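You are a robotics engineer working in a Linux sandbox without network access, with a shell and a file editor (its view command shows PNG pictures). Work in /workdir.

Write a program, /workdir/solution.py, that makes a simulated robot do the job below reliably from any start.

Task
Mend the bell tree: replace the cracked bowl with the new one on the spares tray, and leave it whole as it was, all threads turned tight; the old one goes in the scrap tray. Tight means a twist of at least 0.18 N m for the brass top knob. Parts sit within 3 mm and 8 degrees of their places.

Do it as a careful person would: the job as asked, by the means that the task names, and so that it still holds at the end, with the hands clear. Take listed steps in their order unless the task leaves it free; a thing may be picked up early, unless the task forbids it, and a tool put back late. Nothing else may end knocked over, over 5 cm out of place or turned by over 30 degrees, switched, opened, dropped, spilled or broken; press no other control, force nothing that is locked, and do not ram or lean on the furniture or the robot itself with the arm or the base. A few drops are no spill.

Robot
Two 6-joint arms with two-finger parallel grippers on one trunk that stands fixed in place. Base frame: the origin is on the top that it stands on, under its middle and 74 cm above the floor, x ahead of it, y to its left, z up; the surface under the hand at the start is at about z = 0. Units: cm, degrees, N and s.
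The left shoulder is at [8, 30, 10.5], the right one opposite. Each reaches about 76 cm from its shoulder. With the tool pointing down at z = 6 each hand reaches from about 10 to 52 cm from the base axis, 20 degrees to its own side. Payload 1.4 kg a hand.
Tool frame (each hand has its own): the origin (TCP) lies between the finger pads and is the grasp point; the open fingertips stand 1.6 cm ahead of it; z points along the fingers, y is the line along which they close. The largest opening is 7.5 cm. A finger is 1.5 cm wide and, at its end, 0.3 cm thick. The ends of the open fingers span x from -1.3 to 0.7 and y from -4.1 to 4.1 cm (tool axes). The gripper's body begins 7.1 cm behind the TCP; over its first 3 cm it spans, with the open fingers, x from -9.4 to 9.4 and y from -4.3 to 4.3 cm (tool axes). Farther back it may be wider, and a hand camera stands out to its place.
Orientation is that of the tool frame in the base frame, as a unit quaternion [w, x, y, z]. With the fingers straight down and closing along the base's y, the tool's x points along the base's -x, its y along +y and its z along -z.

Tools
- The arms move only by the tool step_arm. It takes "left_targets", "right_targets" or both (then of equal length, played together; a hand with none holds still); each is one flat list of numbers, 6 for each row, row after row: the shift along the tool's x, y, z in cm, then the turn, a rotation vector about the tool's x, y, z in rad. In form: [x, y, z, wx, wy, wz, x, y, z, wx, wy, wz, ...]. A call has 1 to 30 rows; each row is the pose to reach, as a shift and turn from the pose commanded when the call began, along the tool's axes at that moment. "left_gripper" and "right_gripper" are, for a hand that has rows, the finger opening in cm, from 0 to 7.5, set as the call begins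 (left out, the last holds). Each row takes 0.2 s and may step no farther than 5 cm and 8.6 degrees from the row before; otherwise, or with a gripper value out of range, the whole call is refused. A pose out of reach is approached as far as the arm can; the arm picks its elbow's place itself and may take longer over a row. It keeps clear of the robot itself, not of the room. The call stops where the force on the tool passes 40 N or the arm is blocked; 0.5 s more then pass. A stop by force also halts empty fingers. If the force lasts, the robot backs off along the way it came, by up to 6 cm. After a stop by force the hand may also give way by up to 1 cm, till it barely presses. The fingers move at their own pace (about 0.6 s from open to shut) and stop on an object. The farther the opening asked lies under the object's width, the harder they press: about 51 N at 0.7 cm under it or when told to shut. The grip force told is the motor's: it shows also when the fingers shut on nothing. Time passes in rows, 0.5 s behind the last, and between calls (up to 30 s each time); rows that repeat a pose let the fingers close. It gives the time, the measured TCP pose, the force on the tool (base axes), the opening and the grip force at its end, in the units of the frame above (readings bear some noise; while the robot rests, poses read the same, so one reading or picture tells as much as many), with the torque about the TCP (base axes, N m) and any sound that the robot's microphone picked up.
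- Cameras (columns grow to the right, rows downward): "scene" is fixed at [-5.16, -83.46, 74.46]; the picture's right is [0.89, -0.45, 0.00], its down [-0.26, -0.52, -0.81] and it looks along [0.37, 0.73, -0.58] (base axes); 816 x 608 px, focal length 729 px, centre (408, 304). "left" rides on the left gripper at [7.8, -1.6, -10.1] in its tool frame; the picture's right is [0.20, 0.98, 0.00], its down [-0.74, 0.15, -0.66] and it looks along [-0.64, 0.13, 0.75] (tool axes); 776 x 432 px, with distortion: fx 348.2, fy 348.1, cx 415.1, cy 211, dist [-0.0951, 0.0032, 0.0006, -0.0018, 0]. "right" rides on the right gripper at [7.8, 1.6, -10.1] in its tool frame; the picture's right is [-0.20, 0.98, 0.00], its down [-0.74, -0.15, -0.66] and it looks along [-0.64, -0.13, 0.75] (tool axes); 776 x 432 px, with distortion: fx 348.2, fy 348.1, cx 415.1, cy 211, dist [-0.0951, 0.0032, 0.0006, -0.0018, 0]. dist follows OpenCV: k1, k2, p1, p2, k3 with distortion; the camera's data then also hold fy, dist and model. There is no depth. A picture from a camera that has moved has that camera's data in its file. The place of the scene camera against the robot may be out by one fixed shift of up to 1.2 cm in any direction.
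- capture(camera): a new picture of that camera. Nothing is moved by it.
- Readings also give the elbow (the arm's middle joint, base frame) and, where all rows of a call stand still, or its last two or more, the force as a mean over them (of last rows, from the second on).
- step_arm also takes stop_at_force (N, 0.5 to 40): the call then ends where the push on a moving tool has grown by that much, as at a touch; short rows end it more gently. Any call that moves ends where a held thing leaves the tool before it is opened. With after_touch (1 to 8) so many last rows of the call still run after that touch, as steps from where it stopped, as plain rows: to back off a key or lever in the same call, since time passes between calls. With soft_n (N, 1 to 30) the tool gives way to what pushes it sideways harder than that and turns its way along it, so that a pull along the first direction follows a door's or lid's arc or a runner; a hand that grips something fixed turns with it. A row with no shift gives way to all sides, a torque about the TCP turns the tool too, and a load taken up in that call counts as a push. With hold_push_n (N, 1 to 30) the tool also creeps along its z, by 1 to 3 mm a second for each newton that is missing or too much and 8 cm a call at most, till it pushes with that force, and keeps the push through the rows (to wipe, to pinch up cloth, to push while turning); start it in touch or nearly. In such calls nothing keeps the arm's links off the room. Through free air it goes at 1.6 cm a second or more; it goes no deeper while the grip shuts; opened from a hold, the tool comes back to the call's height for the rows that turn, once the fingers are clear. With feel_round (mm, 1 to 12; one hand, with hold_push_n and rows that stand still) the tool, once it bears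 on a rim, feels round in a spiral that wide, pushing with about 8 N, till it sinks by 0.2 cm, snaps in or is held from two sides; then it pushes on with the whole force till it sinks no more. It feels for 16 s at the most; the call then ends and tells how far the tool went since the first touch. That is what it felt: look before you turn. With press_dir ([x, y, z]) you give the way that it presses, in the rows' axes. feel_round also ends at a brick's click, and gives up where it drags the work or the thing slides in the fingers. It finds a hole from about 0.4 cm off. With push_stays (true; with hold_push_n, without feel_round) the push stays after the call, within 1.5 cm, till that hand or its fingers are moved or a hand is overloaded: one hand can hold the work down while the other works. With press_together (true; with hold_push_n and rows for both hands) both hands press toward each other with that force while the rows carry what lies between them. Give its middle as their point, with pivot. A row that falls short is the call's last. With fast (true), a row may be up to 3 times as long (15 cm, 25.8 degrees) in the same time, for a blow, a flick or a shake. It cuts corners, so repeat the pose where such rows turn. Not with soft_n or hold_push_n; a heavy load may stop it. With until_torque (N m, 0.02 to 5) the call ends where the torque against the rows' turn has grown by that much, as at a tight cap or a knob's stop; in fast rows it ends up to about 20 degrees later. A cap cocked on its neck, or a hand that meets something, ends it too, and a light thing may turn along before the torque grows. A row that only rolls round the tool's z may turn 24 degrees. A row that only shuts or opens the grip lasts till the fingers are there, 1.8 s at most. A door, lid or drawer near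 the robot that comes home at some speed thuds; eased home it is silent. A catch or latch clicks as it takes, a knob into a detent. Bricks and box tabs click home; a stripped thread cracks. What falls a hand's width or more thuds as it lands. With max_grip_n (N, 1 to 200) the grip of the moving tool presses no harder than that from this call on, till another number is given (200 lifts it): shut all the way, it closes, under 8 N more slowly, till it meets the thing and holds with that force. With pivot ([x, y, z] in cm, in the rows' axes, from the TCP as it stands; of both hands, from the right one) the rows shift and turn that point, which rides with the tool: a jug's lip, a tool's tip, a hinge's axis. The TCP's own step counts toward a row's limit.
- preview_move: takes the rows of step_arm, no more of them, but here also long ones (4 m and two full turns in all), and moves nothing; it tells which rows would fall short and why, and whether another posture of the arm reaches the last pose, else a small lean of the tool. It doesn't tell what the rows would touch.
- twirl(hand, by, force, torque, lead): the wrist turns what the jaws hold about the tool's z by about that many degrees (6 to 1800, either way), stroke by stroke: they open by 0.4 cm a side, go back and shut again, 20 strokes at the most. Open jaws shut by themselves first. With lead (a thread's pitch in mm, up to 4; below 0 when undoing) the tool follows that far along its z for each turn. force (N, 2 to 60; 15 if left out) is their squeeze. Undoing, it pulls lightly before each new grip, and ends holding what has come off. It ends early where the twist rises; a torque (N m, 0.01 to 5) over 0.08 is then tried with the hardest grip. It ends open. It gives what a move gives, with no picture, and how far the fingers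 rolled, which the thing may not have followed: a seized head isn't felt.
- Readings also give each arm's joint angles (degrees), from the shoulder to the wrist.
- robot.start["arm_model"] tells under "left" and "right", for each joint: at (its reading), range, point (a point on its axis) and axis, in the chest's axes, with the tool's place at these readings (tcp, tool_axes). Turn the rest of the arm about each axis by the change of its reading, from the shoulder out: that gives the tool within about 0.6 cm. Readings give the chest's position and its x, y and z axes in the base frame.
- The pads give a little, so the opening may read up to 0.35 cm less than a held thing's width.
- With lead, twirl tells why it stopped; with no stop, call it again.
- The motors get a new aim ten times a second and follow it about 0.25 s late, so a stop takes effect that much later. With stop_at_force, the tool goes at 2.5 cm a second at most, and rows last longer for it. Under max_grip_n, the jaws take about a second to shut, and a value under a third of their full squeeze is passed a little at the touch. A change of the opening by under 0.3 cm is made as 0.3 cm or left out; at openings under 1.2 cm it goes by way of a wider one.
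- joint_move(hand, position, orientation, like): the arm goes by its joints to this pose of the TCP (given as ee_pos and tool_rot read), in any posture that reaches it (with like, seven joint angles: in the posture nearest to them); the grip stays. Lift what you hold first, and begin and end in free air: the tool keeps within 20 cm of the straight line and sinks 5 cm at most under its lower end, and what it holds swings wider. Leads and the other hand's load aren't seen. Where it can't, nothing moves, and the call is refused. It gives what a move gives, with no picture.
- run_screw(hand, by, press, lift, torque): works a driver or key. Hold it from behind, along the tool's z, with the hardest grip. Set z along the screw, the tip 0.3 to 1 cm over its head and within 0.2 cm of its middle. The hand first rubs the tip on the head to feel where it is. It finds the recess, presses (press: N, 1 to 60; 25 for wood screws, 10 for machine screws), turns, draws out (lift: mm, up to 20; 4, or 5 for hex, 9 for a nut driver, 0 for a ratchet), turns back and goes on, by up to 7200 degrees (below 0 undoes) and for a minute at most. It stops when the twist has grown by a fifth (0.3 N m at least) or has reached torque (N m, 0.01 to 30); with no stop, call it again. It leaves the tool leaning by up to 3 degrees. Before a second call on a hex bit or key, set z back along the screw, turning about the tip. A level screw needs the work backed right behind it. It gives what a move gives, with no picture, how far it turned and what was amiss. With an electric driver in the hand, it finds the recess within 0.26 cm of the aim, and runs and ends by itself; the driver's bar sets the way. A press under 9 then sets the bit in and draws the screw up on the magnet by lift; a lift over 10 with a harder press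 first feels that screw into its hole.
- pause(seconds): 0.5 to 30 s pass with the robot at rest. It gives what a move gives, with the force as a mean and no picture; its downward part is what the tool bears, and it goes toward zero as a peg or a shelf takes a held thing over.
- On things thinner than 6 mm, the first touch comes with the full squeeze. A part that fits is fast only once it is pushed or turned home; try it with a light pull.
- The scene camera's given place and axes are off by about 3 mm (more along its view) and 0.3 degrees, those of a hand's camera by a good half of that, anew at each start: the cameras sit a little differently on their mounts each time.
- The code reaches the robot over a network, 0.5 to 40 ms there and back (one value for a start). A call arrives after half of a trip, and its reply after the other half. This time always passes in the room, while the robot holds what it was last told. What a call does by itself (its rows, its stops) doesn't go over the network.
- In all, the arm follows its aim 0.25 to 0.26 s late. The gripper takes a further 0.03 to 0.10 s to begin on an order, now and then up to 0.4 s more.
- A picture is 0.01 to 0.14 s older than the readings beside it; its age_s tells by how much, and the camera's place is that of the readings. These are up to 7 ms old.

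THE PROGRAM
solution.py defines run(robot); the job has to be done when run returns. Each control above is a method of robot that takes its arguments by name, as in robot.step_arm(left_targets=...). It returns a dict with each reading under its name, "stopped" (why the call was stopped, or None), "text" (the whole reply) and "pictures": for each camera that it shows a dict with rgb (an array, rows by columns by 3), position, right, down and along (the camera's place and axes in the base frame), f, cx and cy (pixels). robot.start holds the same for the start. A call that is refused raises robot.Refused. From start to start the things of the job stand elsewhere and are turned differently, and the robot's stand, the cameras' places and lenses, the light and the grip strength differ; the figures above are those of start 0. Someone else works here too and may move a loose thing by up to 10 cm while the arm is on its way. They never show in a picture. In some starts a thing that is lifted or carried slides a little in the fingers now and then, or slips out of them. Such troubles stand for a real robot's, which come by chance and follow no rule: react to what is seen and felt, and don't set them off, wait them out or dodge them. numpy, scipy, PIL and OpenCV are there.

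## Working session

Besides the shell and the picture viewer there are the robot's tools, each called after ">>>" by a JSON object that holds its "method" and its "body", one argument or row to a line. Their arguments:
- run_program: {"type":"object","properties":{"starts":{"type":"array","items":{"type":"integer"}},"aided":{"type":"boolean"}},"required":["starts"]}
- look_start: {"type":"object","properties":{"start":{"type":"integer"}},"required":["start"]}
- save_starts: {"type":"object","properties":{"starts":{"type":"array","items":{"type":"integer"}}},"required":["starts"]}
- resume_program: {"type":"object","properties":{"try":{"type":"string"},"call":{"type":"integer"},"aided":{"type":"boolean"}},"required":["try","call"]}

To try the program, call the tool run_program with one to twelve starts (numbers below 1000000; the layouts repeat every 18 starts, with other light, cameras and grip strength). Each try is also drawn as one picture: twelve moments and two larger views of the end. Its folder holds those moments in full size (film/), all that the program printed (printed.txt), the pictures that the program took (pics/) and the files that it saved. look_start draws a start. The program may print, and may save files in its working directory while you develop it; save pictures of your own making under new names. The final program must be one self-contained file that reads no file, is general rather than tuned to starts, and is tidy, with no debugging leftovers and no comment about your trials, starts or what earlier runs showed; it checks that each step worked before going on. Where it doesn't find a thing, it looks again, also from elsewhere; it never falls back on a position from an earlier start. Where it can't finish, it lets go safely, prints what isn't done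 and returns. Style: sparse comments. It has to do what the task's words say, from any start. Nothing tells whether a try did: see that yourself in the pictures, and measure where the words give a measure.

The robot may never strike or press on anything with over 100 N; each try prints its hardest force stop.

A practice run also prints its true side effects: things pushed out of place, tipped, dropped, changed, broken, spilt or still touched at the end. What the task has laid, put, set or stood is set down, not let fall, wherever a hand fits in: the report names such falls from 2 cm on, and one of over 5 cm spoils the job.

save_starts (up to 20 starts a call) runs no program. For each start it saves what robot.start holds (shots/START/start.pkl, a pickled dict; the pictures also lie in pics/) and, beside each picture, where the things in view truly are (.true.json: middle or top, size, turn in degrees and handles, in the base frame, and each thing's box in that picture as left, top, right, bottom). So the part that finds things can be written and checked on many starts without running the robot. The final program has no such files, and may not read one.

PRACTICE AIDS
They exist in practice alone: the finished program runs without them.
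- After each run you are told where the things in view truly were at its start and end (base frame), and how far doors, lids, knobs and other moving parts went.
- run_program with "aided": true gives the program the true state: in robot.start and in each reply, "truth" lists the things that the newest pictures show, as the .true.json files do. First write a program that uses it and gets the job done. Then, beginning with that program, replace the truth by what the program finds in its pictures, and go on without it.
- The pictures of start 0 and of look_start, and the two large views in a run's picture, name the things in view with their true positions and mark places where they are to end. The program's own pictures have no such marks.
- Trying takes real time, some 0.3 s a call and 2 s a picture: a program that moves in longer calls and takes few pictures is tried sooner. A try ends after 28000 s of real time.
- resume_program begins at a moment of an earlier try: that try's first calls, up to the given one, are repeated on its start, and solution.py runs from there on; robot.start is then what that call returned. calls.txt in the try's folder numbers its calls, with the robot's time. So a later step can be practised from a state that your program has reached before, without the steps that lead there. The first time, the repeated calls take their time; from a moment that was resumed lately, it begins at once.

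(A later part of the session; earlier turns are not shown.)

```bash
cd /workdir/dev; ls; wc -l src/*; cat build.sh; cat ed.py
```

```text
MODE
RESUME
a_geo.py
all.sh
base0.py
build.sh
c_parts.py
d_hand.py
e1.py
e2.py
e3.py
e4.py
e5.py
e6.py
e7.py
e8.py
e_head.py
ed.py
errs.py
ev.py
fake.py
fit0.pkl
fit6.pkl
fitall.pkl
inj.py
lib.py
lib2.py
load.py
mont.py
moved.py
p1.py
p2.py
p3.py
p4.py
sec.sh
show.py
src
src_bak_012
src_bak_013
src_bak_015
summ.py
t1.py
t10.py
t11.py
t12.py
t13.py
t14.py
t15.py
t16.py
t17.py
t18.py
t19.py
t2.py
t20.py
t21.py
t22.py
t23.py
t3.py
t4.py
t5.py
t6.py
t7.py
t8.py
t9.py
tools.py
vis0.py
x_cling.py
x_inj.py
x_lean.py
z_dev.py
   87 src/1_geo.py
   58 src/2_parts.py
  326 src/3_vis.py
  261 src/4_hand.py
  756 src/5_job.py
 1488 total
cd /workdir/dev; cat src/[1-7]*.py z_dev.py $1 > ../solution.py
def sub(f,a,b,n=1):
    s=open('/workdir/dev/src/'+f).read()
    assert s.count(a)>=1,('missing',a)
    assert n==0 or s.count(a)==n,('count',s.count(a),a)
    open('/workdir/dev/src/'+f,'w').write(s.replace(a,b))
def redef(f,name,new):
    """replace method/function `name` by the text new"""
    import re
    s=open('/workdir/dev/src/'+f).read()
    m=re.search(r'^( *)def %s\('%name,s,re.M);ind=len(m.group(1))
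    e=re.search(r'^ {0,%d}\S'%ind,s[m.end():][s[m.end():].index('\n'):],re.M)
    end=len(s) if not e else m.end()+s[m.end():].index('\n')+e.start()
    body=s[m.start():end];trail=body[len(body.rstrip('\n')):]
    open('/workdir/dev/src/'+f,'w').write(s[:m.start()]+(new.strip('\n')+trail if new.strip() else '')+s[end:])
```

```bash
cd /workdir/dev; cat src/1_geo.py src/2_parts.py
```

```text
"""Mends the bell tree: strips it down to the cracked bowl, swaps that for the spare and builds it up again.

The left hand does the work; the right one lends its camera for threading and scraps the old bowl.
Lengths are in cm, yaw and lean in degrees.
"""
from contextlib import suppress
from types import SimpleNamespace

import cv2
import numpy as np
from scipy.optimize import least_squares
from scipy.spatial.transform import Rotation

UP = np.array([0.0, 0.0, 1.0])
FLAT = np.array([1.0, 1.0, 0.0])


class Trouble(Exception):
    """The job cannot go on."""


class Lost(Exception):
    """A part is no longer between the fingers."""


def norm(v):
    return float(np.linalg.norm(v))


def unit(v):
    return np.asarray(v, float) / norm(v)


def rot(v):
    return Rotation.from_rotvec(v).as_matrix()


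def rotvec(R):
    return Rotation.from_matrix(R).as_rotvec()


def spin(yaw):
    return rot(np.radians(yaw) * UP)


def angle(a, b):
    return np.degrees(np.arccos(np.clip(unit(a) @ unit(b), -1, 1)))


def across(axis):
    a = unit(np.cross([0, 1, 0] if abs(axis[1]) < 0.9 else [1, 0, 0], axis))
    return a, np.cross(axis, a)


def heading(yaw):
    return np.array([np.cos(np.radians(yaw)), np.sin(np.radians(yaw)), 0.0])


def course(v):
    return np.degrees(np.arctan2(v[1], v[0]))


def attitude(yaw, lean):
    """Fingers down and closing level, then tipped by lean towards the heading yaw."""
    return spin(yaw) @ np.diag([-1.0, 1.0, -1.0]) @ rot([0, -np.radians(lean), 0])


def ahead(R):
    return np.cross(R[:, 1], UP)


def grid(xs, ys, z=0.0):
    return np.stack(np.meshgrid(xs, ys, [z], indexing='ij'), -1).reshape(-1, 3).astype(float)


def disc(radius, step):
    cells = grid(*[np.arange(-radius, radius + 0.01, step)] * 2)
    return cells[np.linalg.norm(cells, axis=1) <= radius]


def apart(P, Q):
    return np.linalg.norm((P - Q) * FLAT, axis=-1)


def ramp(x, lo, hi):
    return np.clip((x - lo) / (hi - lo), 0, 1)


# Shapes are lists of coaxial convex pieces, each a profile of (radius, height).
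ROD_TOP = 20.1
BASE = [np.array([(6.18, 0), (6.18, 1.16), (5.92, 1.31)])]
SPACER = [np.array([(0.66, 0), (0.75, 0.1), (0.75, 2.08), (0.64, 2.2)])]
COLLAR = [np.array([(1.09, 0), (1.09, 0.9)])]
KNOB = [np.array([(1.3, 0.08), (1.32, 1.08), (1.12, 1.2)]),
        np.array([(0.58, 1.3), (0.71, 1.55), (0.7, 1.85), (0.5, 2.2), (0.25, 2.38), (0.02, 2.51)])]
SCRAP_TRAY = SimpleNamespace(name='scrap tray', tint='reddish', half=6.0, low=0.0, high=2.5, floor=0.4)
SPARES_TRAY = SimpleNamespace(name='spares tray', tint='green', half=5.3, low=0.6, high=0.6, floor=0.6)


def bowl_shape(radius):
    r = radius - 0.05
    dome = [(0.04, 1.1), (0.155, 1.35), (0.33, 1.55), (0.55, 1.71), (1, 1.77)]
    return [np.array([(r, 0.02), (r + 0.01, 0.75)] + [(r - k * (r - 0.8), z) for k, z in dome])]


def rod_shape(low):
    return [np.array([(0.28, low), (0.28, ROD_TOP - 0.1), (0.18, ROD_TOP)])]


def raised(shape, by):
    return [piece + [0, by] for piece in shape]


class Part:
    """seat: height of its foot in the whole tree, level: on the rod at present; place: where it lies when off the rod.

    bite: height of the fingertips, and hole: of its bore's mouth, over its foot; tilts: how it can lie after a fall.
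    """

    def __init__(self, kind, name, shape, seat, tint, width, bite, hole=0.0, tilts=(90,)):
        self.kind, self.name, self.shape, self.seat, self.tint = kind, name, shape, seat, tint
        self.width, self.bite, self.hole, self.tilts = width, bite, hole, tilts
        self.height = shape[-1][:, 1].max()
        self.level, self.place, self.fell = seat, None, False

    def under(self, axis):
        """From its foot to the floor below the middle of its widest piece, when it lies with that axis."""
        radius, z = np.vstack(self.shape).T
        return self.shape[0][-1, 1] / 2 * axis * FLAT + (z * axis[2] - radius * norm(axis * FLAT)).min() * UP


def make_stack():
    stack = []
    for i in range(6):
        z, radius = 3.69 + 2.491 * i, 3 - 0.2 * i
        stack.append(Part('spacer', 'spacer %d' % (i + 1), SPACER, z - 0.69, 'brown', 1.5, 0.8))
        stack.append(Part('bowl', 'bowl %d' % (i + 1), bowl_shape(radius), z, 'brass', 2 * radius, 0.15, 1.5, (180,)))
    return stack + [Part('collar', 'the collar', COLLAR, 17.95, 'red', 2.15, 0.45),
                    Part('knob', 'the knob', KNOB, 18.9, 'brass', 2.6, 0.12, tilts=(90, 126))]


def tree_shape(stack, origin):
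    pieces = BASE + [piece for part in stack for piece in raised(part.shape, part.level)]
    top = stack[-1].level + stack[-1].height
    return raised(pieces + rod_shape(top) * int(top < ROD_TOP - 0.3), -origin)
```

```bash
cd /workdir/dev; cat src/3_vis.py
```

```text
class View:
    """A picture with its camera; hidden marks the pixels that show the gripper or what it holds."""

    def __init__(self, picture):
        self.rgb = picture['rgb']
        self.h, self.w = self.rgb.shape[:2]
        self.C = np.array(picture['position'], float)
        u, _, vt = np.linalg.svd(np.array([picture['right'], picture['down'], picture['along']], float))
        self.R = u @ vt
        self.f = np.array([picture['f'], picture.get('fy', picture['f'])], float)
        self.c = np.array([picture['cx'], picture['cy']], float)
        self.dist = np.array(picture.get('dist', np.zeros(5)), float)
        r, g, b = cv2.split(self.rgb.astype(np.float32))
        self.tone = cv2.merge([(r + g + b) / 3, r - g, (r + g) / 2 - b])
        self.hidden = np.zeros((self.h, self.w), np.uint8)
        self.tints, self.maps = {}, []

    def ideal(self, P):
        q = (np.asarray(P, float) - self.C) @ self.R.T
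        return q[..., :2] / np.maximum(q[..., 2:], 0.5)

    def project(self, P):
        n = self.ideal(P)
        k1, k2, p1, p2, k3 = self.dist
        x, y = n[..., 0], n[..., 1]
        r2 = np.minimum(x * x + y * y, 3.2)
        k = 1 + r2 * (k1 + r2 * (k2 + r2 * k3))
        d = np.stack([x * k + 2 * p1 * x * y + p2 * (r2 + 2 * x * x),
                      y * k + p1 * (r2 + 2 * y * y) + 2 * p2 * x * y], -1)
        return d * self.f + self.c

    def ray(self, uv):
        K = np.array([[self.f[0], 0, self.c[0]], [0, self.f[1], self.c[1]], [0, 0, 1]])
        n = cv2.undistortPointsIter(np.reshape(uv, (1, 1, 2)).astype(float), K, self.dist, None, None,
                                    (cv2.TERM_CRITERIA_COUNT, 30, 0))
        return unit(np.r_[n.ravel(), 1] @ self.R)

    def sees(self, uv):
        ok = ((uv > 3) & (uv < [self.w - 4, self.h - 4])).all(-1)
        ij = np.rint(uv[ok]).astype(int)
        ok[ok] = self.hidden[ij[:, 1], ij[:, 0]] == 0
        return ok

    def hide(self, P, margin=2):
        poly = [cv2.convexHull(np.rint(self.project((P[:, None] + P[None]).reshape(-1, 3) / 2)).astype(np.int32))]
        cv2.fillPoly(self.hidden, poly, 1)
        cv2.polylines(self.hidden, poly, True, 1, 2 * margin + 1)

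    def hide_part(self, part, p, axis):
        for piece in part.shape:
            self.hide(surface(piece, p, axis, 12))

    def tint(self, name):
        if not self.tints:
            r, g, b = cv2.split(np.log(cv2.GaussianBlur(self.rgb.astype(np.float32), (0, 0), 0.8) + 6))
            warm, yellow = r - g, g - b
            self.tints = dict(
                brass=ramp(yellow, 0.4, 0.7) * ramp(warm, 0.65, 0.45) * ramp(warm, -0.2, -0.05),
                red=ramp(warm, 0.45, 0.7) * ramp(warm - yellow, 0.05, 0.25),
                brown=ramp(warm, 0.28, 0.42) * ramp(warm - yellow, 0.02, 0.13) * ramp(warm - yellow, 0.6, 0.45),
                reddish=ramp(warm, 0.25, 0.4) * ramp(warm - yellow, 0.15, 0.3),
                green=ramp(warm, -0.02, -0.12) * ramp(yellow, -0.02, 0.06),
                table=ramp(warm, -0.02, 0.02) * ramp(warm, 0.5, 0.4) * ramp(yellow, 0.04, 0.1)
                * ramp(yellow, 0.6, 0.5) * ramp(g, 3.6, 3.9))
            self.tints['tree'] = np.maximum(self.tints['brass'], 0.5 * np.maximum(self.tints['red'], self.tints['brown']))
        return self.tints[name]

    def tint_at(self, name, P):
        """How well the points match the colour, and which of them are in sight."""
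        uv = self.project(P)
        seen = self.sees(uv)
        ij = np.rint(uv * seen[..., None]).astype(int)
        return self.tint(name)[ij[..., 1], ij[..., 0]] * seen, seen

    def edge_maps(self):
        """Edge strength for each of eight directions."""
        if not self.maps:
            tone = cv2.GaussianBlur(self.tone, (0, 0), 1.0)
            gx, gy = cv2.Sobel(tone, -1, 1, 0) / 8, cv2.Sobel(tone, -1, 0, 1) / 8
            xx, xy, yy = (gx * gx).sum(2), (gx * gy).sum(2), (gy * gy).sum(2)
            floor = (1.5 + 0.03 * tone[..., 0]) ** 2
            for a in np.arange(8) * np.pi / 8:
                c, s = float(np.cos(a)), float(np.sin(a))
                e = ((c * c * xx + 2 * c * s * xy + s * s * yy) / (xx + yy + floor)) ** 2
                e = cv2.GaussianBlur(e, (0, 0), 1.0)
                self.maps.append((e - 0.6 * cv2.blur(e, (15, 15)) - 0.05) * (self.hidden == 0))
        return self.maps


def surface(piece, p, axis, count=90):
    a, b = across(axis)
    turns = np.linspace(0, 2 * np.pi, count, endpoint=False)
    ring = np.outer(np.cos(turns), a) + np.outer(np.sin(turns), b)
    return (p + piece[:, 0, None, None] * ring + piece[:, 1, None, None] * axis).reshape(-1, 3)


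def outline(view, shape, p, axis, spacing=2.5, beyond=0):
    """The shape's visible contour: points in space and their outward normals in the picture."""
    eye = (view.C - p) @ axis
    cover = np.zeros((view.h + 2 * beyond, view.w + 2 * beyond), np.uint8)
    points, normals = [np.zeros((0, 3))], [np.zeros((0, 2))]
    for piece in sorted(shape, key=lambda pc: max(pc[:, 1].min() - eye, eye - pc[:, 1].max())):
        P = surface(piece, p, axis)
        hull = cv2.convexHull((view.ideal(P) * 1000).astype(np.float32), returnPoints=False)[:, 0]
        P = P[np.r_[hull, hull[0]]]
        s = np.r_[0, np.cumsum(np.linalg.norm(np.diff(view.project(P), axis=0), axis=1))]
        if not 4 * spacing < s[-1] < 5000:
            continue
        Q = np.stack([np.interp(np.arange(0, s[-1], spacing), s, P[:, i]) for i in range(3)], 1)
        uv = view.project(Q)
        d = np.roll(uv, -1, 0) - np.roll(uv, 1, 0)
        n = np.c_[d[:, 1], -d[:, 0]] / (np.linalg.norm(d, axis=1, keepdims=True) + 1e-9)
        ij = np.rint(uv).astype(np.int32) + beyond
        ok = ((ij >= 0) & (ij < cover.shape[::-1])).all(1) if beyond else view.sees(uv)
        ok[ok] = cover[ij[ok, 1], ij[ok, 0]] == 0
        points.append(Q[ok])
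        normals.append(n[ok])
        cv2.fillPoly(cover, [ij], 1)
        cv2.polylines(cover, [ij], True, 1, 2)
    return np.vstack(points), np.vstack(normals)


def edges_along(view, uv, n, reach):
    """Offsets and strengths of the colour steps along each normal."""
    s = np.arange(-reach - 1, reach + 1.01, 0.5)
    aside = np.array([-1, 0, 1.0])[:, None] * np.c_[-n[:, 1], n[:, 0]][:, None, None]
    at = uv[:, None, None] + s[:, None, None] * n[:, None, None] + aside
    line = cv2.remap(view.tone, at.reshape(len(uv), -1, 2).astype(np.float32), None, cv2.INTER_CUBIC,
                     borderMode=cv2.BORDER_REPLICATE).reshape(len(uv), len(s), 3, 3).mean(2)
    g = np.linalg.norm(line[:, 2:] - line[:, :-2], axis=2)
    lo, mid, hi = g[:, :-2], g[:, 1:-1], g[:, 2:]
    peak = (mid >= lo) & (mid > hi)
    offset = s[2:-2] + 0.25 * (lo - hi) / np.minimum(lo - 2 * mid + hi, -1e-6) * peak
    floor = 2.5 + 0.05 * line[:, 2:-2, 0]
    return offset, peak * mid ** 2 / (mid ** 2 + floor ** 2) * np.minimum(mid / floor, 4) ** 0.5 / 2


def refine(view, shape, p, axis, spread=1.0, sway=0.1, widths=(3, 2, 1.2, 0.8, 0.6)):
    """Fits the shape's foot p and axis to the picture's edges; score is the share of its contour found."""
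    p0, axis0 = p, axis
    a, b = across(axis0)
    prior = np.diag(1 / np.array([spread] * 3 + [sway] * 2) ** 2)
    for width in widths:
        Q, n = outline(view, shape, p, axis)
        if len(Q) < 10:
            return SimpleNamespace(p=p0, axis=axis0, score=0.0, support=-99.0, cov=np.linalg.inv(prior), inside=p0[None])
        uv = view.project(Q)
        offset, strength = edges_along(view, uv, n, np.ceil(2.5 * width + 1))
        moves = list(np.eye(3)) + [np.cross(a, Q - p), np.cross(b, Q - p)]
        J = np.stack([((view.project(Q + 1e-3 * m) - uv) * n).sum(1) / 1e-3 for m in moves], 1)
        lean = np.cross(axis0, axis)
        away, x = np.r_[p - p0, lean @ a, lean @ b], np.zeros(5)
        for _ in range(5):
            like = strength * np.exp(-0.5 * ((offset - (J @ x)[:, None]) / width) ** 2)
            found = like.sum(1) / (like.sum(1) + 0.15)
            aim = (like ** 2 * offset).sum(1) / ((like ** 2).sum(1) + 1e-12)
            w = found / width ** 2 / 2
            H = J.T @ (J * w[:, None]) + prior
            x = np.linalg.solve(H, J.T @ (w * aim) - prior @ away)
        p, axis = p + x[:3], unit(rot(x[3] * a + x[4] * b) @ axis)
    return SimpleNamespace(p=p, axis=axis, score=found.mean(), support=(found - 0.3).sum(), cov=np.linalg.inv(H),
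                           inside=Q - 0.3 * n @ view.R[:2])


def search(view, shape, p, axis, tint, reach, depths, rolls=(0,), keep=3):
    """Slides the shape's contour over the picture, up to reach from p, and gives the likeliest poses."""
    sight = unit(p - view.C)
    m = int(np.clip(reach * view.f[0] / norm(p - view.C), 6, 160))

    def pad(image):
        return cv2.copyMakeBorder(image.astype(np.float32), *[2 * m] * 4, cv2.BORDER_CONSTANT)

    maps, paint = [pad(e) for e in view.edge_maps()], pad(0.3 * (view.tint(tint) - 0.4) * (view.hidden == 0))
    found = []
    for depth in depths:
        for roll in rolls:
            p1, axis1 = p + depth * sight, rot(roll * sight) @ axis
            Q, n = outline(view, shape, p1, axis1, 4, m - 4)
            if len(Q) < 6:
                continue
            uv = view.project(Q)
            bins = np.rint(np.arctan2(n[:, 1], n[:, 0]) * 8 / np.pi).astype(int) % 8
            score = np.zeros((2 * m + 1, 2 * m + 1), np.float32)
            for (u, v), (ui, vi), k in zip(np.rint(uv).astype(int) + m, np.rint(uv - 3 * n).astype(int) + m, bins):
                score += maps[k][v:v + 2 * m + 1, u:u + 2 * m + 1]
                score += paint[vi:vi + 2 * m + 1, ui:ui + 2 * m + 1]
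            mid = Q.mean(0)
            for _ in range(keep):
                _, top, _, at = cv2.minMaxLoc(score)
                shift = view.ray(view.project(mid) + at - m) * norm(mid - view.C) + view.C - mid
                found.append((top / len(Q), np.array(at), p1 + shift, axis1))
                cv2.circle(score, at, 6, -999, -1)
    best = []
    for f in sorted(found, key=lambda f: -f[0]):
        if len(best) < keep and all(np.abs(f[1] - g[1]).max() > 4 for g in best):
            best.append(f)
    return [f[2:] for f in best]


def locate(view, shape, p, tint, reach, axis=UP, depths=(0,), rolls=(0,), sway=0.1):
    """The best fit of the shape near p; hue is the share of it that has the right colour."""
    fits = []
    for pose in search(view, shape, p, axis, tint, reach, depths, rolls) or [(p, axis)]:
        fit = refine(view, shape, *pose, sway=sway)
        fit.hue = view.tint_at(tint, fit.inside)[0].mean()
        fits.append(fit)
    return max(fits, key=lambda f: f.support * (0.3 + f.hue))


def overlap(view, part, fit):
    """How well the fitted part covers the patch of its colour."""
    mask = np.zeros((view.h, view.w), np.uint8)
    for piece in part.shape:
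        cv2.fillConvexPoly(mask, cv2.convexHull(np.rint(view.project(surface(piece, fit.p, fit.axis, 24))).astype(np.int32)), 1)
    around = (cv2.dilate(mask, np.ones((25, 25))) > 0) & (view.hidden == 0)
    inside, colour = mask[around], view.tint(part.tint)[around]
    return np.minimum(inside, colour).sum() / (np.maximum(inside, colour).sum() + 1)


def fit_fallen(views, part, p):
    """The fit in the last view of that way of lying which agrees best with all views."""
    tries = []
    for tilt in (0,) + part.tilts:
        for yaw in range(0, 360, 20 if tilt % 180 else 360):
            axis = rot(np.radians(tilt) * heading(yaw)) @ UP
            tries.append([locate(view, part.shape, p - part.under(axis), part.tint, 2.5, axis, sway=0.03) for view in views])
    return max(tries, key=lambda fits: sum(f.score + overlap(view, part, f) for view, f in zip(views, fits)))[-1]


def blobs(view, tint, z):
    """Patches of the colour, taken to lie at height z: place and area in cm2."""
    mask = cv2.morphologyEx(np.uint8((view.tint(tint) > 0.5) & (view.hidden == 0)), cv2.MORPH_CLOSE, np.ones((3, 3)))
    _, _, stats, middles = cv2.connectedComponentsWithStats(mask)
    found = []
    for pixels, uv in zip(stats[1:, 4], middles[1:]):
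        ray = view.ray(uv)
        if pixels >= 12 and ray[2] < -0.15:
            distance = (z - view.C[2]) / ray[2]
            found.append((view.C + distance * ray, pixels * (distance / view.f[0]) ** 2 * (ray @ view.R[2]) ** 3))
    return found


def spot_tree(view, stack):
    """Where the tree stands according to one picture from afar, or None."""
    places = grid(np.arange(10, 40), np.arange(-22, 28))
    column = np.array([(x, y, z) for z in np.arange(4.5, stack[-1].seat + 1, 1.25) for x, y in ((1, 0), (-1, 0), (0, 1), (0, -1))])
    votes = view.tint_at('brass', places[:, None] + column)[0].mean(1)
    shape, fits = tree_shape(stack, 12), []
    while len(fits) < 3 and votes.max() > 0.1:
        place = places[votes.argmax()]
        votes[np.linalg.norm(places - place, axis=1) < 6] = 0
        depths = np.arange(-10, 11, 2) if norm(place - view.C) < 65 else (0,)
        fits.append(locate(view, shape, place + 12 * UP, 'brass', 4, depths=depths, sway=0.04))
    fits = [f for f in fits if f.score > 0.5 and f.hue > 0.2 and abs(f.p[2] - 12) < 6]
    return max(fits, key=lambda f: f.support * f.hue).p * FLAT if fits else None


def fit_tray(views, tray, guess, reach):
    """The square tray that best covers its colour in these views: middle, yaw, and the share of it seen."""
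    span = np.linspace(-tray.half, tray.half, 3)
    rim = grid(span, span, tray.high)
    terms = []
    for view in views:
        gain = ((view.tint(tray.tint) - 0.5 + 0.5 * view.tint('brass')) * (view.hidden == 0))[::2, ::2]
        # The walls may bear a label, so a wrong colour counts only within the rim.
        terms += [(view, np.vstack([rim, grid(span, span, tray.low)]), np.maximum(gain, 0)), (view, rim, np.minimum(gain, 0))]

    def cover(x):
        total = 0
        for view, corners, gain in terms:
            uv, mask = view.project(corners @ spin(x[2]).T + x * FLAT), np.zeros(gain.shape, np.uint8)
            cv2.fillConvexPoly(mask, cv2.convexHull(np.rint(uv * 8).astype(np.int32)), 1, shift=4)
            total += cv2.mean(gain, mask)[0] * cv2.countNonZero(mask) * (2 * norm(guess - view.C) / view.f[0]) ** 2
        return total

    span = np.linspace(-reach, reach, 5)
    x = max((np.array([guess[0] + i, guess[1] + j, yaw]) for i in span for j in span for yaw in range(0, 90, 15)), key=cover)
    for step in (1, 1, 1, 0.5, 0.5, 0.25, 0.25, 0.1):
        x = max((x + step * np.array([i, j, 8 * k]) for i in (0, -1, 1) for j in (0, -1, 1) for k in (0, -1, 1)), key=cover)
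    return SimpleNamespace(p=x * FLAT, yaw=x[2], score=cover(x) / (2 * tray.half ** 2))


def spot_tray(views, tray):
    patches = [b for view in views for b in blobs(view, tray.tint, tray.high)
               if 8 < b[0][0] < 48 and abs(b[0][1]) < 55 and 12 < b[1] < 260]
    if not patches:
        return None
    fit = fit_tray(views, tray, max(patches, key=lambda b: b[1])[0] * FLAT, 4)
    return fit if fit.score > 0.15 else None


FINGER_EDGE = np.array([(0.76, 1.83, -4), (0.68, 0.7, -1), (0.67, 0.28, 1.54), (0.67, 0, 1.54), (-0.49, 0, 1.59),
                        (-2.17, 0, -0.5), (-3.92, 0.05, -3)])
KNUCKLE = [(0.68, 0.7, -1), (0.68, 0, -1), (-2.5, 0, -1), (-2.5, 0.7, -1)]
FINGER_BODY = [np.array(KNUCKLE + [(0.67, 0.28, 1.54), (0.67, 0, 1.54), (-0.49, 0, 1.59), (-0.49, 0.28, 1.59)]),
               np.array(KNUCKLE + [(0.9, 3.0, -6.9), (0.9, 0, -6.9), (-7, 0, -7.2), (-7, 3.0, -7.2)])]
PALM = np.array([(x, y, z) for x in (-9, -0.6) for y in (-6.8, 6.8) for z in (-6.6, -8.5)])


def hide_fingers(view, p, R, gap, sides=(-1, 1)):
    for body in [(piece + [0, gap / 2, 0]) * [1, side, 1] for piece in FINGER_BODY for side in sides] + [PALM]:
        view.hide(p + body @ R.T)


def finger_shift(view, p, R, gap):
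    """How far the fingers appear from where the camera's data put them, in tool axes."""
    P, T = [], []
    for side in (-1, 1):
        V = (FINGER_EDGE + [0, gap / 2, 0]) * [1, side, 1]
        for i, count in enumerate((10, 12, 4, 8, 10, 10)):
            P += list(np.linspace(V[i], V[i + 1], count + 2)[1:-1])
            T += [V[i + 1] - V[i]] * count
    P, T, x = np.array(P), np.array(T), np.zeros(3)
    for width in (8, 6, 4, 3, 2, 1.5, 1, 1):
        Q = p + (P + x) @ R.T
        uv = view.project(Q)
        d = view.project(Q + 1e-3 * T @ R.T) - uv
        n = np.c_[d[:, 1], -d[:, 0]] / np.linalg.norm(d, axis=1, keepdims=True)
        offset, strength = edges_along(view, uv, n, np.ceil(2.5 * width))
        like = strength ** 2 * np.exp(-0.5 * (offset / width) ** 2)
        aim, w = offset[np.arange(len(P)), like.argmax(1)], like.max(1) / (like.max(1) + 0.1) / width ** 2
        J = np.stack([((view.project(Q + 1e-3 * e) - uv) * n).sum(1) / 1e-3 for e in R.T], 1)
        x += np.linalg.solve(J.T @ (J * w[:, None]) + 100 * np.eye(3), J.T @ (w * aim) - 100 * x)
    return x
```

```bash
cd /workdir/dev; cat src/4_hand.py
```

```text
JOINTS = [0, 1, 3, 4, 5, 6]
LEAN = 32
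OVER_TREE = 24.5
CAMERA = np.array([8.5, 0, -10])
HULL = np.vstack([grid([-9, -4.8, -0.6], np.linspace(-6.8, 6.8, 5), -7), grid([-9, 0, 4], [-4, 0, 4], -17),
                  grid([9.5], [-3, 3], -10), grid([0], [-4, 4])])


def grip_pose(foot, part, R):
    return foot + (part.bite + 1.66) * UP - 0.66 * R[:, 2] * FLAT, R


def ground_clearance(p, R):
    return (p + HULL @ R.T)[:, 2].min() - 0.6


class Hand:
    """One arm. Its poses p, R allow for the joints' offsets; foot is where it sees the tree stand."""

    def __init__(self, robot, side):
        self.robot, self.side = robot, side
        model, chest = robot.start['arm_model'][side], np.array(robot.start['chest position'])
        self.zero = np.radians(model['at'])[JOINTS]
        self.limits = np.radians(model['range'])[JOINTS] + [0.02, -0.02]
        self.points = np.array(model['point'])[JOINTS] + chest
        self.axes = np.array([unit(model['axis'][i]) for i in JOINTS])
        self.tool = np.array(model['tcp']) + chest, rot(rotvec(np.array(model['tool_axes']).T))
        self.shoulder = self.points[0] * FLAT
        self.offsets = np.zeros(6)
        self.foot = self.part = self.load = None
        self.read(robot.start)
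        self.resync()
        self.mount = finger_shift(View(robot.start['pictures'][side]), self.p, self.R, self.gap)

    def chain(self, q):
        R, t, points, axes = np.eye(3), np.zeros(3), [], []
        for point, axis, turn in zip(self.points, self.axes, rot(self.axes * (q - self.zero)[:, None])):
            points.append(R @ point + t)
            axes.append(R @ axis)
            R, t = R @ turn, t + R @ (point - turn @ point)
        return R @ self.tool[0] + t, R @ self.tool[1], np.array(points), np.array(axes)

    def solve(self, p, R, q=None, slack=0.0):
        if q is None:
            q = np.radians([self.bearing(p) * self.axes[0, 2], 0, 100, 55, 90, 0])
        for _ in range(40):
            here, turned, points, axes = self.chain(q + self.offsets)
            miss = np.r_[p - here, 20 * rotvec(R @ turned.T)]
            if norm(miss) < 2e-3:
                return q
            J = np.vstack([np.cross(axes, here - points).T, 20 * axes.T])
            step = np.linalg.solve(J.T @ J + 0.5 * np.eye(6), J.T @ miss)
            q = np.clip(q + step * min(1, 0.4 / np.abs(step).max()), *self.limits.T)
        return q if norm(miss) < slack else None

    def bearing(self, p):
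        return course(p - self.shoulder)

    def read(self, reply):
        def get(name):
            return np.array(reply['%s_%s' % (self.side, name)], float)

        self.told = get('ee_pos'), Rotation.from_quat(np.roll(get('tool_rot'), -1)).as_matrix()
        self.q = np.radians(get('joint angles'))[JOINTS]
        self.gap, self.squeeze, self.torque = float(get('finger_gap')), float(get('finger_force')), get('torque')
        self.p, self.R = self.corrected(*self.told)

    def resync(self):
        self.sent, self.astray = self.told, True
        self.aim, self.trim = (self.p, self.R), np.zeros(3)

    def corrected(self, p, R):
        p0, R0 = self.chain(self.q)[:2]
        p1, R1 = self.chain(self.q + self.offsets)[:2]
        return p1 + R1 @ R0.T @ (p - p0), R1 @ R0.T @ R

    def set_offsets(self, offsets):
        self.offsets = offsets
        self.p, self.R = self.corrected(*self.told)
        self.aim, self.trim = self.corrected(*self.sent), np.zeros(3)

    def look(self):
        view = View(self.robot.capture(camera=self.side)['pictures'][self.side])
        view.C, R = self.corrected(view.C - self.told[1] @ self.mount, view.R.T)
        view.R = R.T
        hide_fingers(view, self.p, self.R, self.gap)
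        DEV.shot(self, view)  #DEV
        return view

    def between(self, start, end, count):
        """Poses on the way from start to end, swinging round the shoulder."""
        b0, b1 = self.bearing(start[0]), self.bearing(end[0])
        p0, p1 = spin(-b0) @ (start[0] - self.shoulder), spin(-b1) @ (end[0] - self.shoulder)
        R0 = spin(-b0) @ start[1]
        turn = rotvec(spin(-b1) @ end[1] @ R0.T)
        swings = [(k, spin(b0 + k * (b1 - b0))) for k in np.arange(1, count + 1) / count]
        return [(self.shoulder + S @ (p0 + k * (p1 - p0)), S @ rot(k * turn) @ R0) for k, S in swings]

    def plan(self, stops, pace, swing):
        q, rows = self.q, []
        for start, end in zip([self.aim] + stops, stops):
            way = [start] + self.between(start, end, 4)
            need = 4 * max(max(norm(b[0] - a[0]) / pace, np.degrees(norm(rotvec(b[1] @ a[1].T))) / swing)
                           for a, b in zip(way, way[1:]))
            for p, R in self.between(start, end, int(need) + 1):
                q = self.solve(p + self.trim, R, q, 0.6)
                if q is None:
                    return None
                rows.append(self.chain(q)[:2])
        return rows

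    def targets(self, rows):
        p0, R0 = self.sent
        return {self.side + '_targets': np.ravel([np.r_[R0.T @ (p - p0), rotvec(R0.T @ R)] for p, R in rows]).tolist()}

    def follow(self, stops, pace=4.0, swing=8.0, grip=None, wait=0, **options):
        """Runs through the poses; False if the move was cut short."""
        rows = self.plan(stops, pace, swing)
        if rows is None:
            raise Trouble('the %s hand cannot get to %s' % (self.side, np.round(stops[-1][0], 1)))
        rows += rows[-1:] * wait
        if swing > 8:
            options['fast'] = True
        if grip is not None:
            options[self.side + '_gripper'] = float(np.clip(grip, 0, 7.5))
        if grip:
            self.part = None
        for i in range(0, len(rows), 30):
            reply = self.robot.step_arm(**self.targets(rows[i:i + 30]), **options)
            self.read(reply)
            self.sent = rows[i:i + 30][-1]
            DEV.moved(self, stops[-1], reply)  #DEV
            if reply['stopped'] or 'out of reach' in reply['text']:
                self.resync()
                return False
        self.aim = stops[-1]
        return True

    def move(self, p, R=None, **options):
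        return self.follow([(p, self.aim[1] if R is None else R)], **options)

    def shift(self, by, **options):
        return self.move(self.aim[0] + by, **options)

    def fingers(self, gap, wait=1, **options):
        return self.follow([self.aim], grip=gap, wait=wait, **options)

    def settle(self, p, R=None, within=0.12, tries=3, **options):
        """Moves, then trims away what the joints' friction left over."""
        ok = self.move(p, R, **options)
        for _ in range(tries):
            if not ok or norm(p - self.p) < within:
                break
            self.trim = np.clip(self.trim + 0.8 * (p - self.p), -0.6, 0.6)
            ok = self.move(p)
        return ok

    def anchor(self):
        """Stops and long runs of relative moves blur the commanded pose; an absolute move in free air sets it anew."""
        p, R = self.told
        try:
            self.read(self.robot.joint_move(hand=self.side, position=p.tolist(),
                                            orientation=np.roll(Rotation.from_matrix(R).as_quat(), 1).tolist(),
                                            like=np.insert(np.degrees(self.q), 2, 0).tolist()))
        except self.robot.Refused:
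            return
        self.sent, self.astray = (p, R), False
        DEV.log('anchor', self.told[0] - p)  #DEV
        self.set_offsets(self.offsets)

    def headroom(self, p):
        """The height at which the hand and its camera pass safely there."""
        if self.foot is None:
            return OVER_TREE + 2
        near = min(norm((p - back * heading(self.bearing(p)) - self.foot) * FLAT) for back in (0, 6, 12))
        return float(np.clip(OVER_TREE - 0.9 * (near - 11), 8, OVER_TREE))

    def room(self, p, R):
        """How far the gripper stays from the tree's axis, counted up to a safe distance."""
        if self.foot is None or p[2] > ROD_TOP + 3:
            return 7.0
        P = p + HULL @ R.T
        return apart(P[P[:, 2] < OVER_TREE], self.foot).min(initial=7.0)

    def eased(self, p, R, room=7.0):
        """The pose, with the hand turned to point outwards as far as the wrist or the tree demand."""
        turn = rotvec(attitude(self.bearing(p), 42) @ R.T)
        for k in np.linspace(0, 1, 9):
            A = rot(k * turn) @ R
            if self.room(p, A) > room - 0.01 and self.solve(p + 1.5 * UP, A) is not None:
                break
        return p, A

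    def route(self, p, R):
        def shaft(at, turned, top):
            return [self.eased(np.r_[at[:2], z], turned, self.room(at, turned)) for z in np.arange(at[2] + 3.5, top - 1, 3.5)]

        if apart(p, self.aim[0]) < 2 and norm(rotvec(R @ self.aim[1].T)) < 0.3:
            return [(p, R)]
        way = [self.aim] + self.between(self.aim, (p, R), int(norm(p - self.aim[0]) / 7) + 1)
        way = [self.eased(np.r_[at[:2], max(at[2], self.headroom(at))], turned) for at, turned in way]
        stops = shaft(*self.aim, way[0][0][2]) + way + shaft(p, R, way[-1][0][2])[::-1]
        return [pose for pose in stops if min(norm(pose[0] - self.aim[0]), norm(pose[0] - p)) > 0.5] + [(p, R)]

    def travel(self, p, R, **options):
        for _ in range(3):
            self.trim = np.zeros(3)
            if self.follow(self.route(p, R), **options):
                if (self.astray or norm(self.p - p) > 0.35) and p[2] > self.headroom(p) - 1:
                    self.anchor()
                return
            if self.part and not self.holds(self.part):
                raise Lost
        raise Trouble('the %s hand is held up on its way' % self.side)

    def rest(self):
        p = self.shoulder + [27, 0, 18]
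        if norm(self.aim[0] - p) > 1:
            self.travel(p, attitude(0, 20), grip=7.5)

    def fits(self, p, R, room=7.0):
        """Whether the arm can take the pose, clear of the tree, the table and the robot."""
        if (p[2] < ROD_TOP and self.room(p, R) < room) or ground_clearance(p, R) < -0.01:
            return False
        q = self.solve(p, R)
        if q is None or self.solve(p + UP, R, q) is None or (p[2] < 16 and apart(p + R @ CAMERA, self.shoulder) < 12):
            return False
        forearm = np.linspace(*self.chain(q + self.offsets)[2][[2, 4]], 12)
        if np.any((forearm[:, 2] < OVER_TREE + 1) & (apart(forearm, self.foot) < 7)):
            return False
        way = [self.solve(*pose) for pose in self.route(p, R)[:-1]] + [q]
        rows = [self.chain(q)[:2] for q in way if q is not None]
        return 'short' not in self.robot.preview_move(**self.targets(rows[-30:]))['text']

    def look_at(self, point, turns=(0, 35, -35, 70, -70)):
        """A picture of the table around the point, or None if the hand cannot get there."""
        yaw = self.bearing(point)
        for turn, beyond in [(turn, 0) for turn in turns] + [(70, 6), (-70, 6), (0, -6)]:
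            for lean in (0, 9, 18, 27):
                R = attitude(yaw + turn, lean)
                p = point * FLAT + beyond * heading(yaw) + 15 * UP - (3.5 + lean / 3) * ahead(R)
                if self.fits(p, R):
                    self.travel(p, R)
                    return self.look()
        return None

    def carry(self, part, foot, axis):
        self.part, self.load = part, (self.R.T @ (foot - self.p), self.R.T @ axis)

    def loaded(self):
        """Foot and axis of the held part."""
        return self.p + self.R @ self.load[0], self.R @ self.load[1]

    def bore(self):
        foot, axis = self.loaded()
        return foot + self.part.hole * axis

    def holds(self, part):
        return -0.36 < self.gap - part.width < 0.12 and self.squeeze > 8
```

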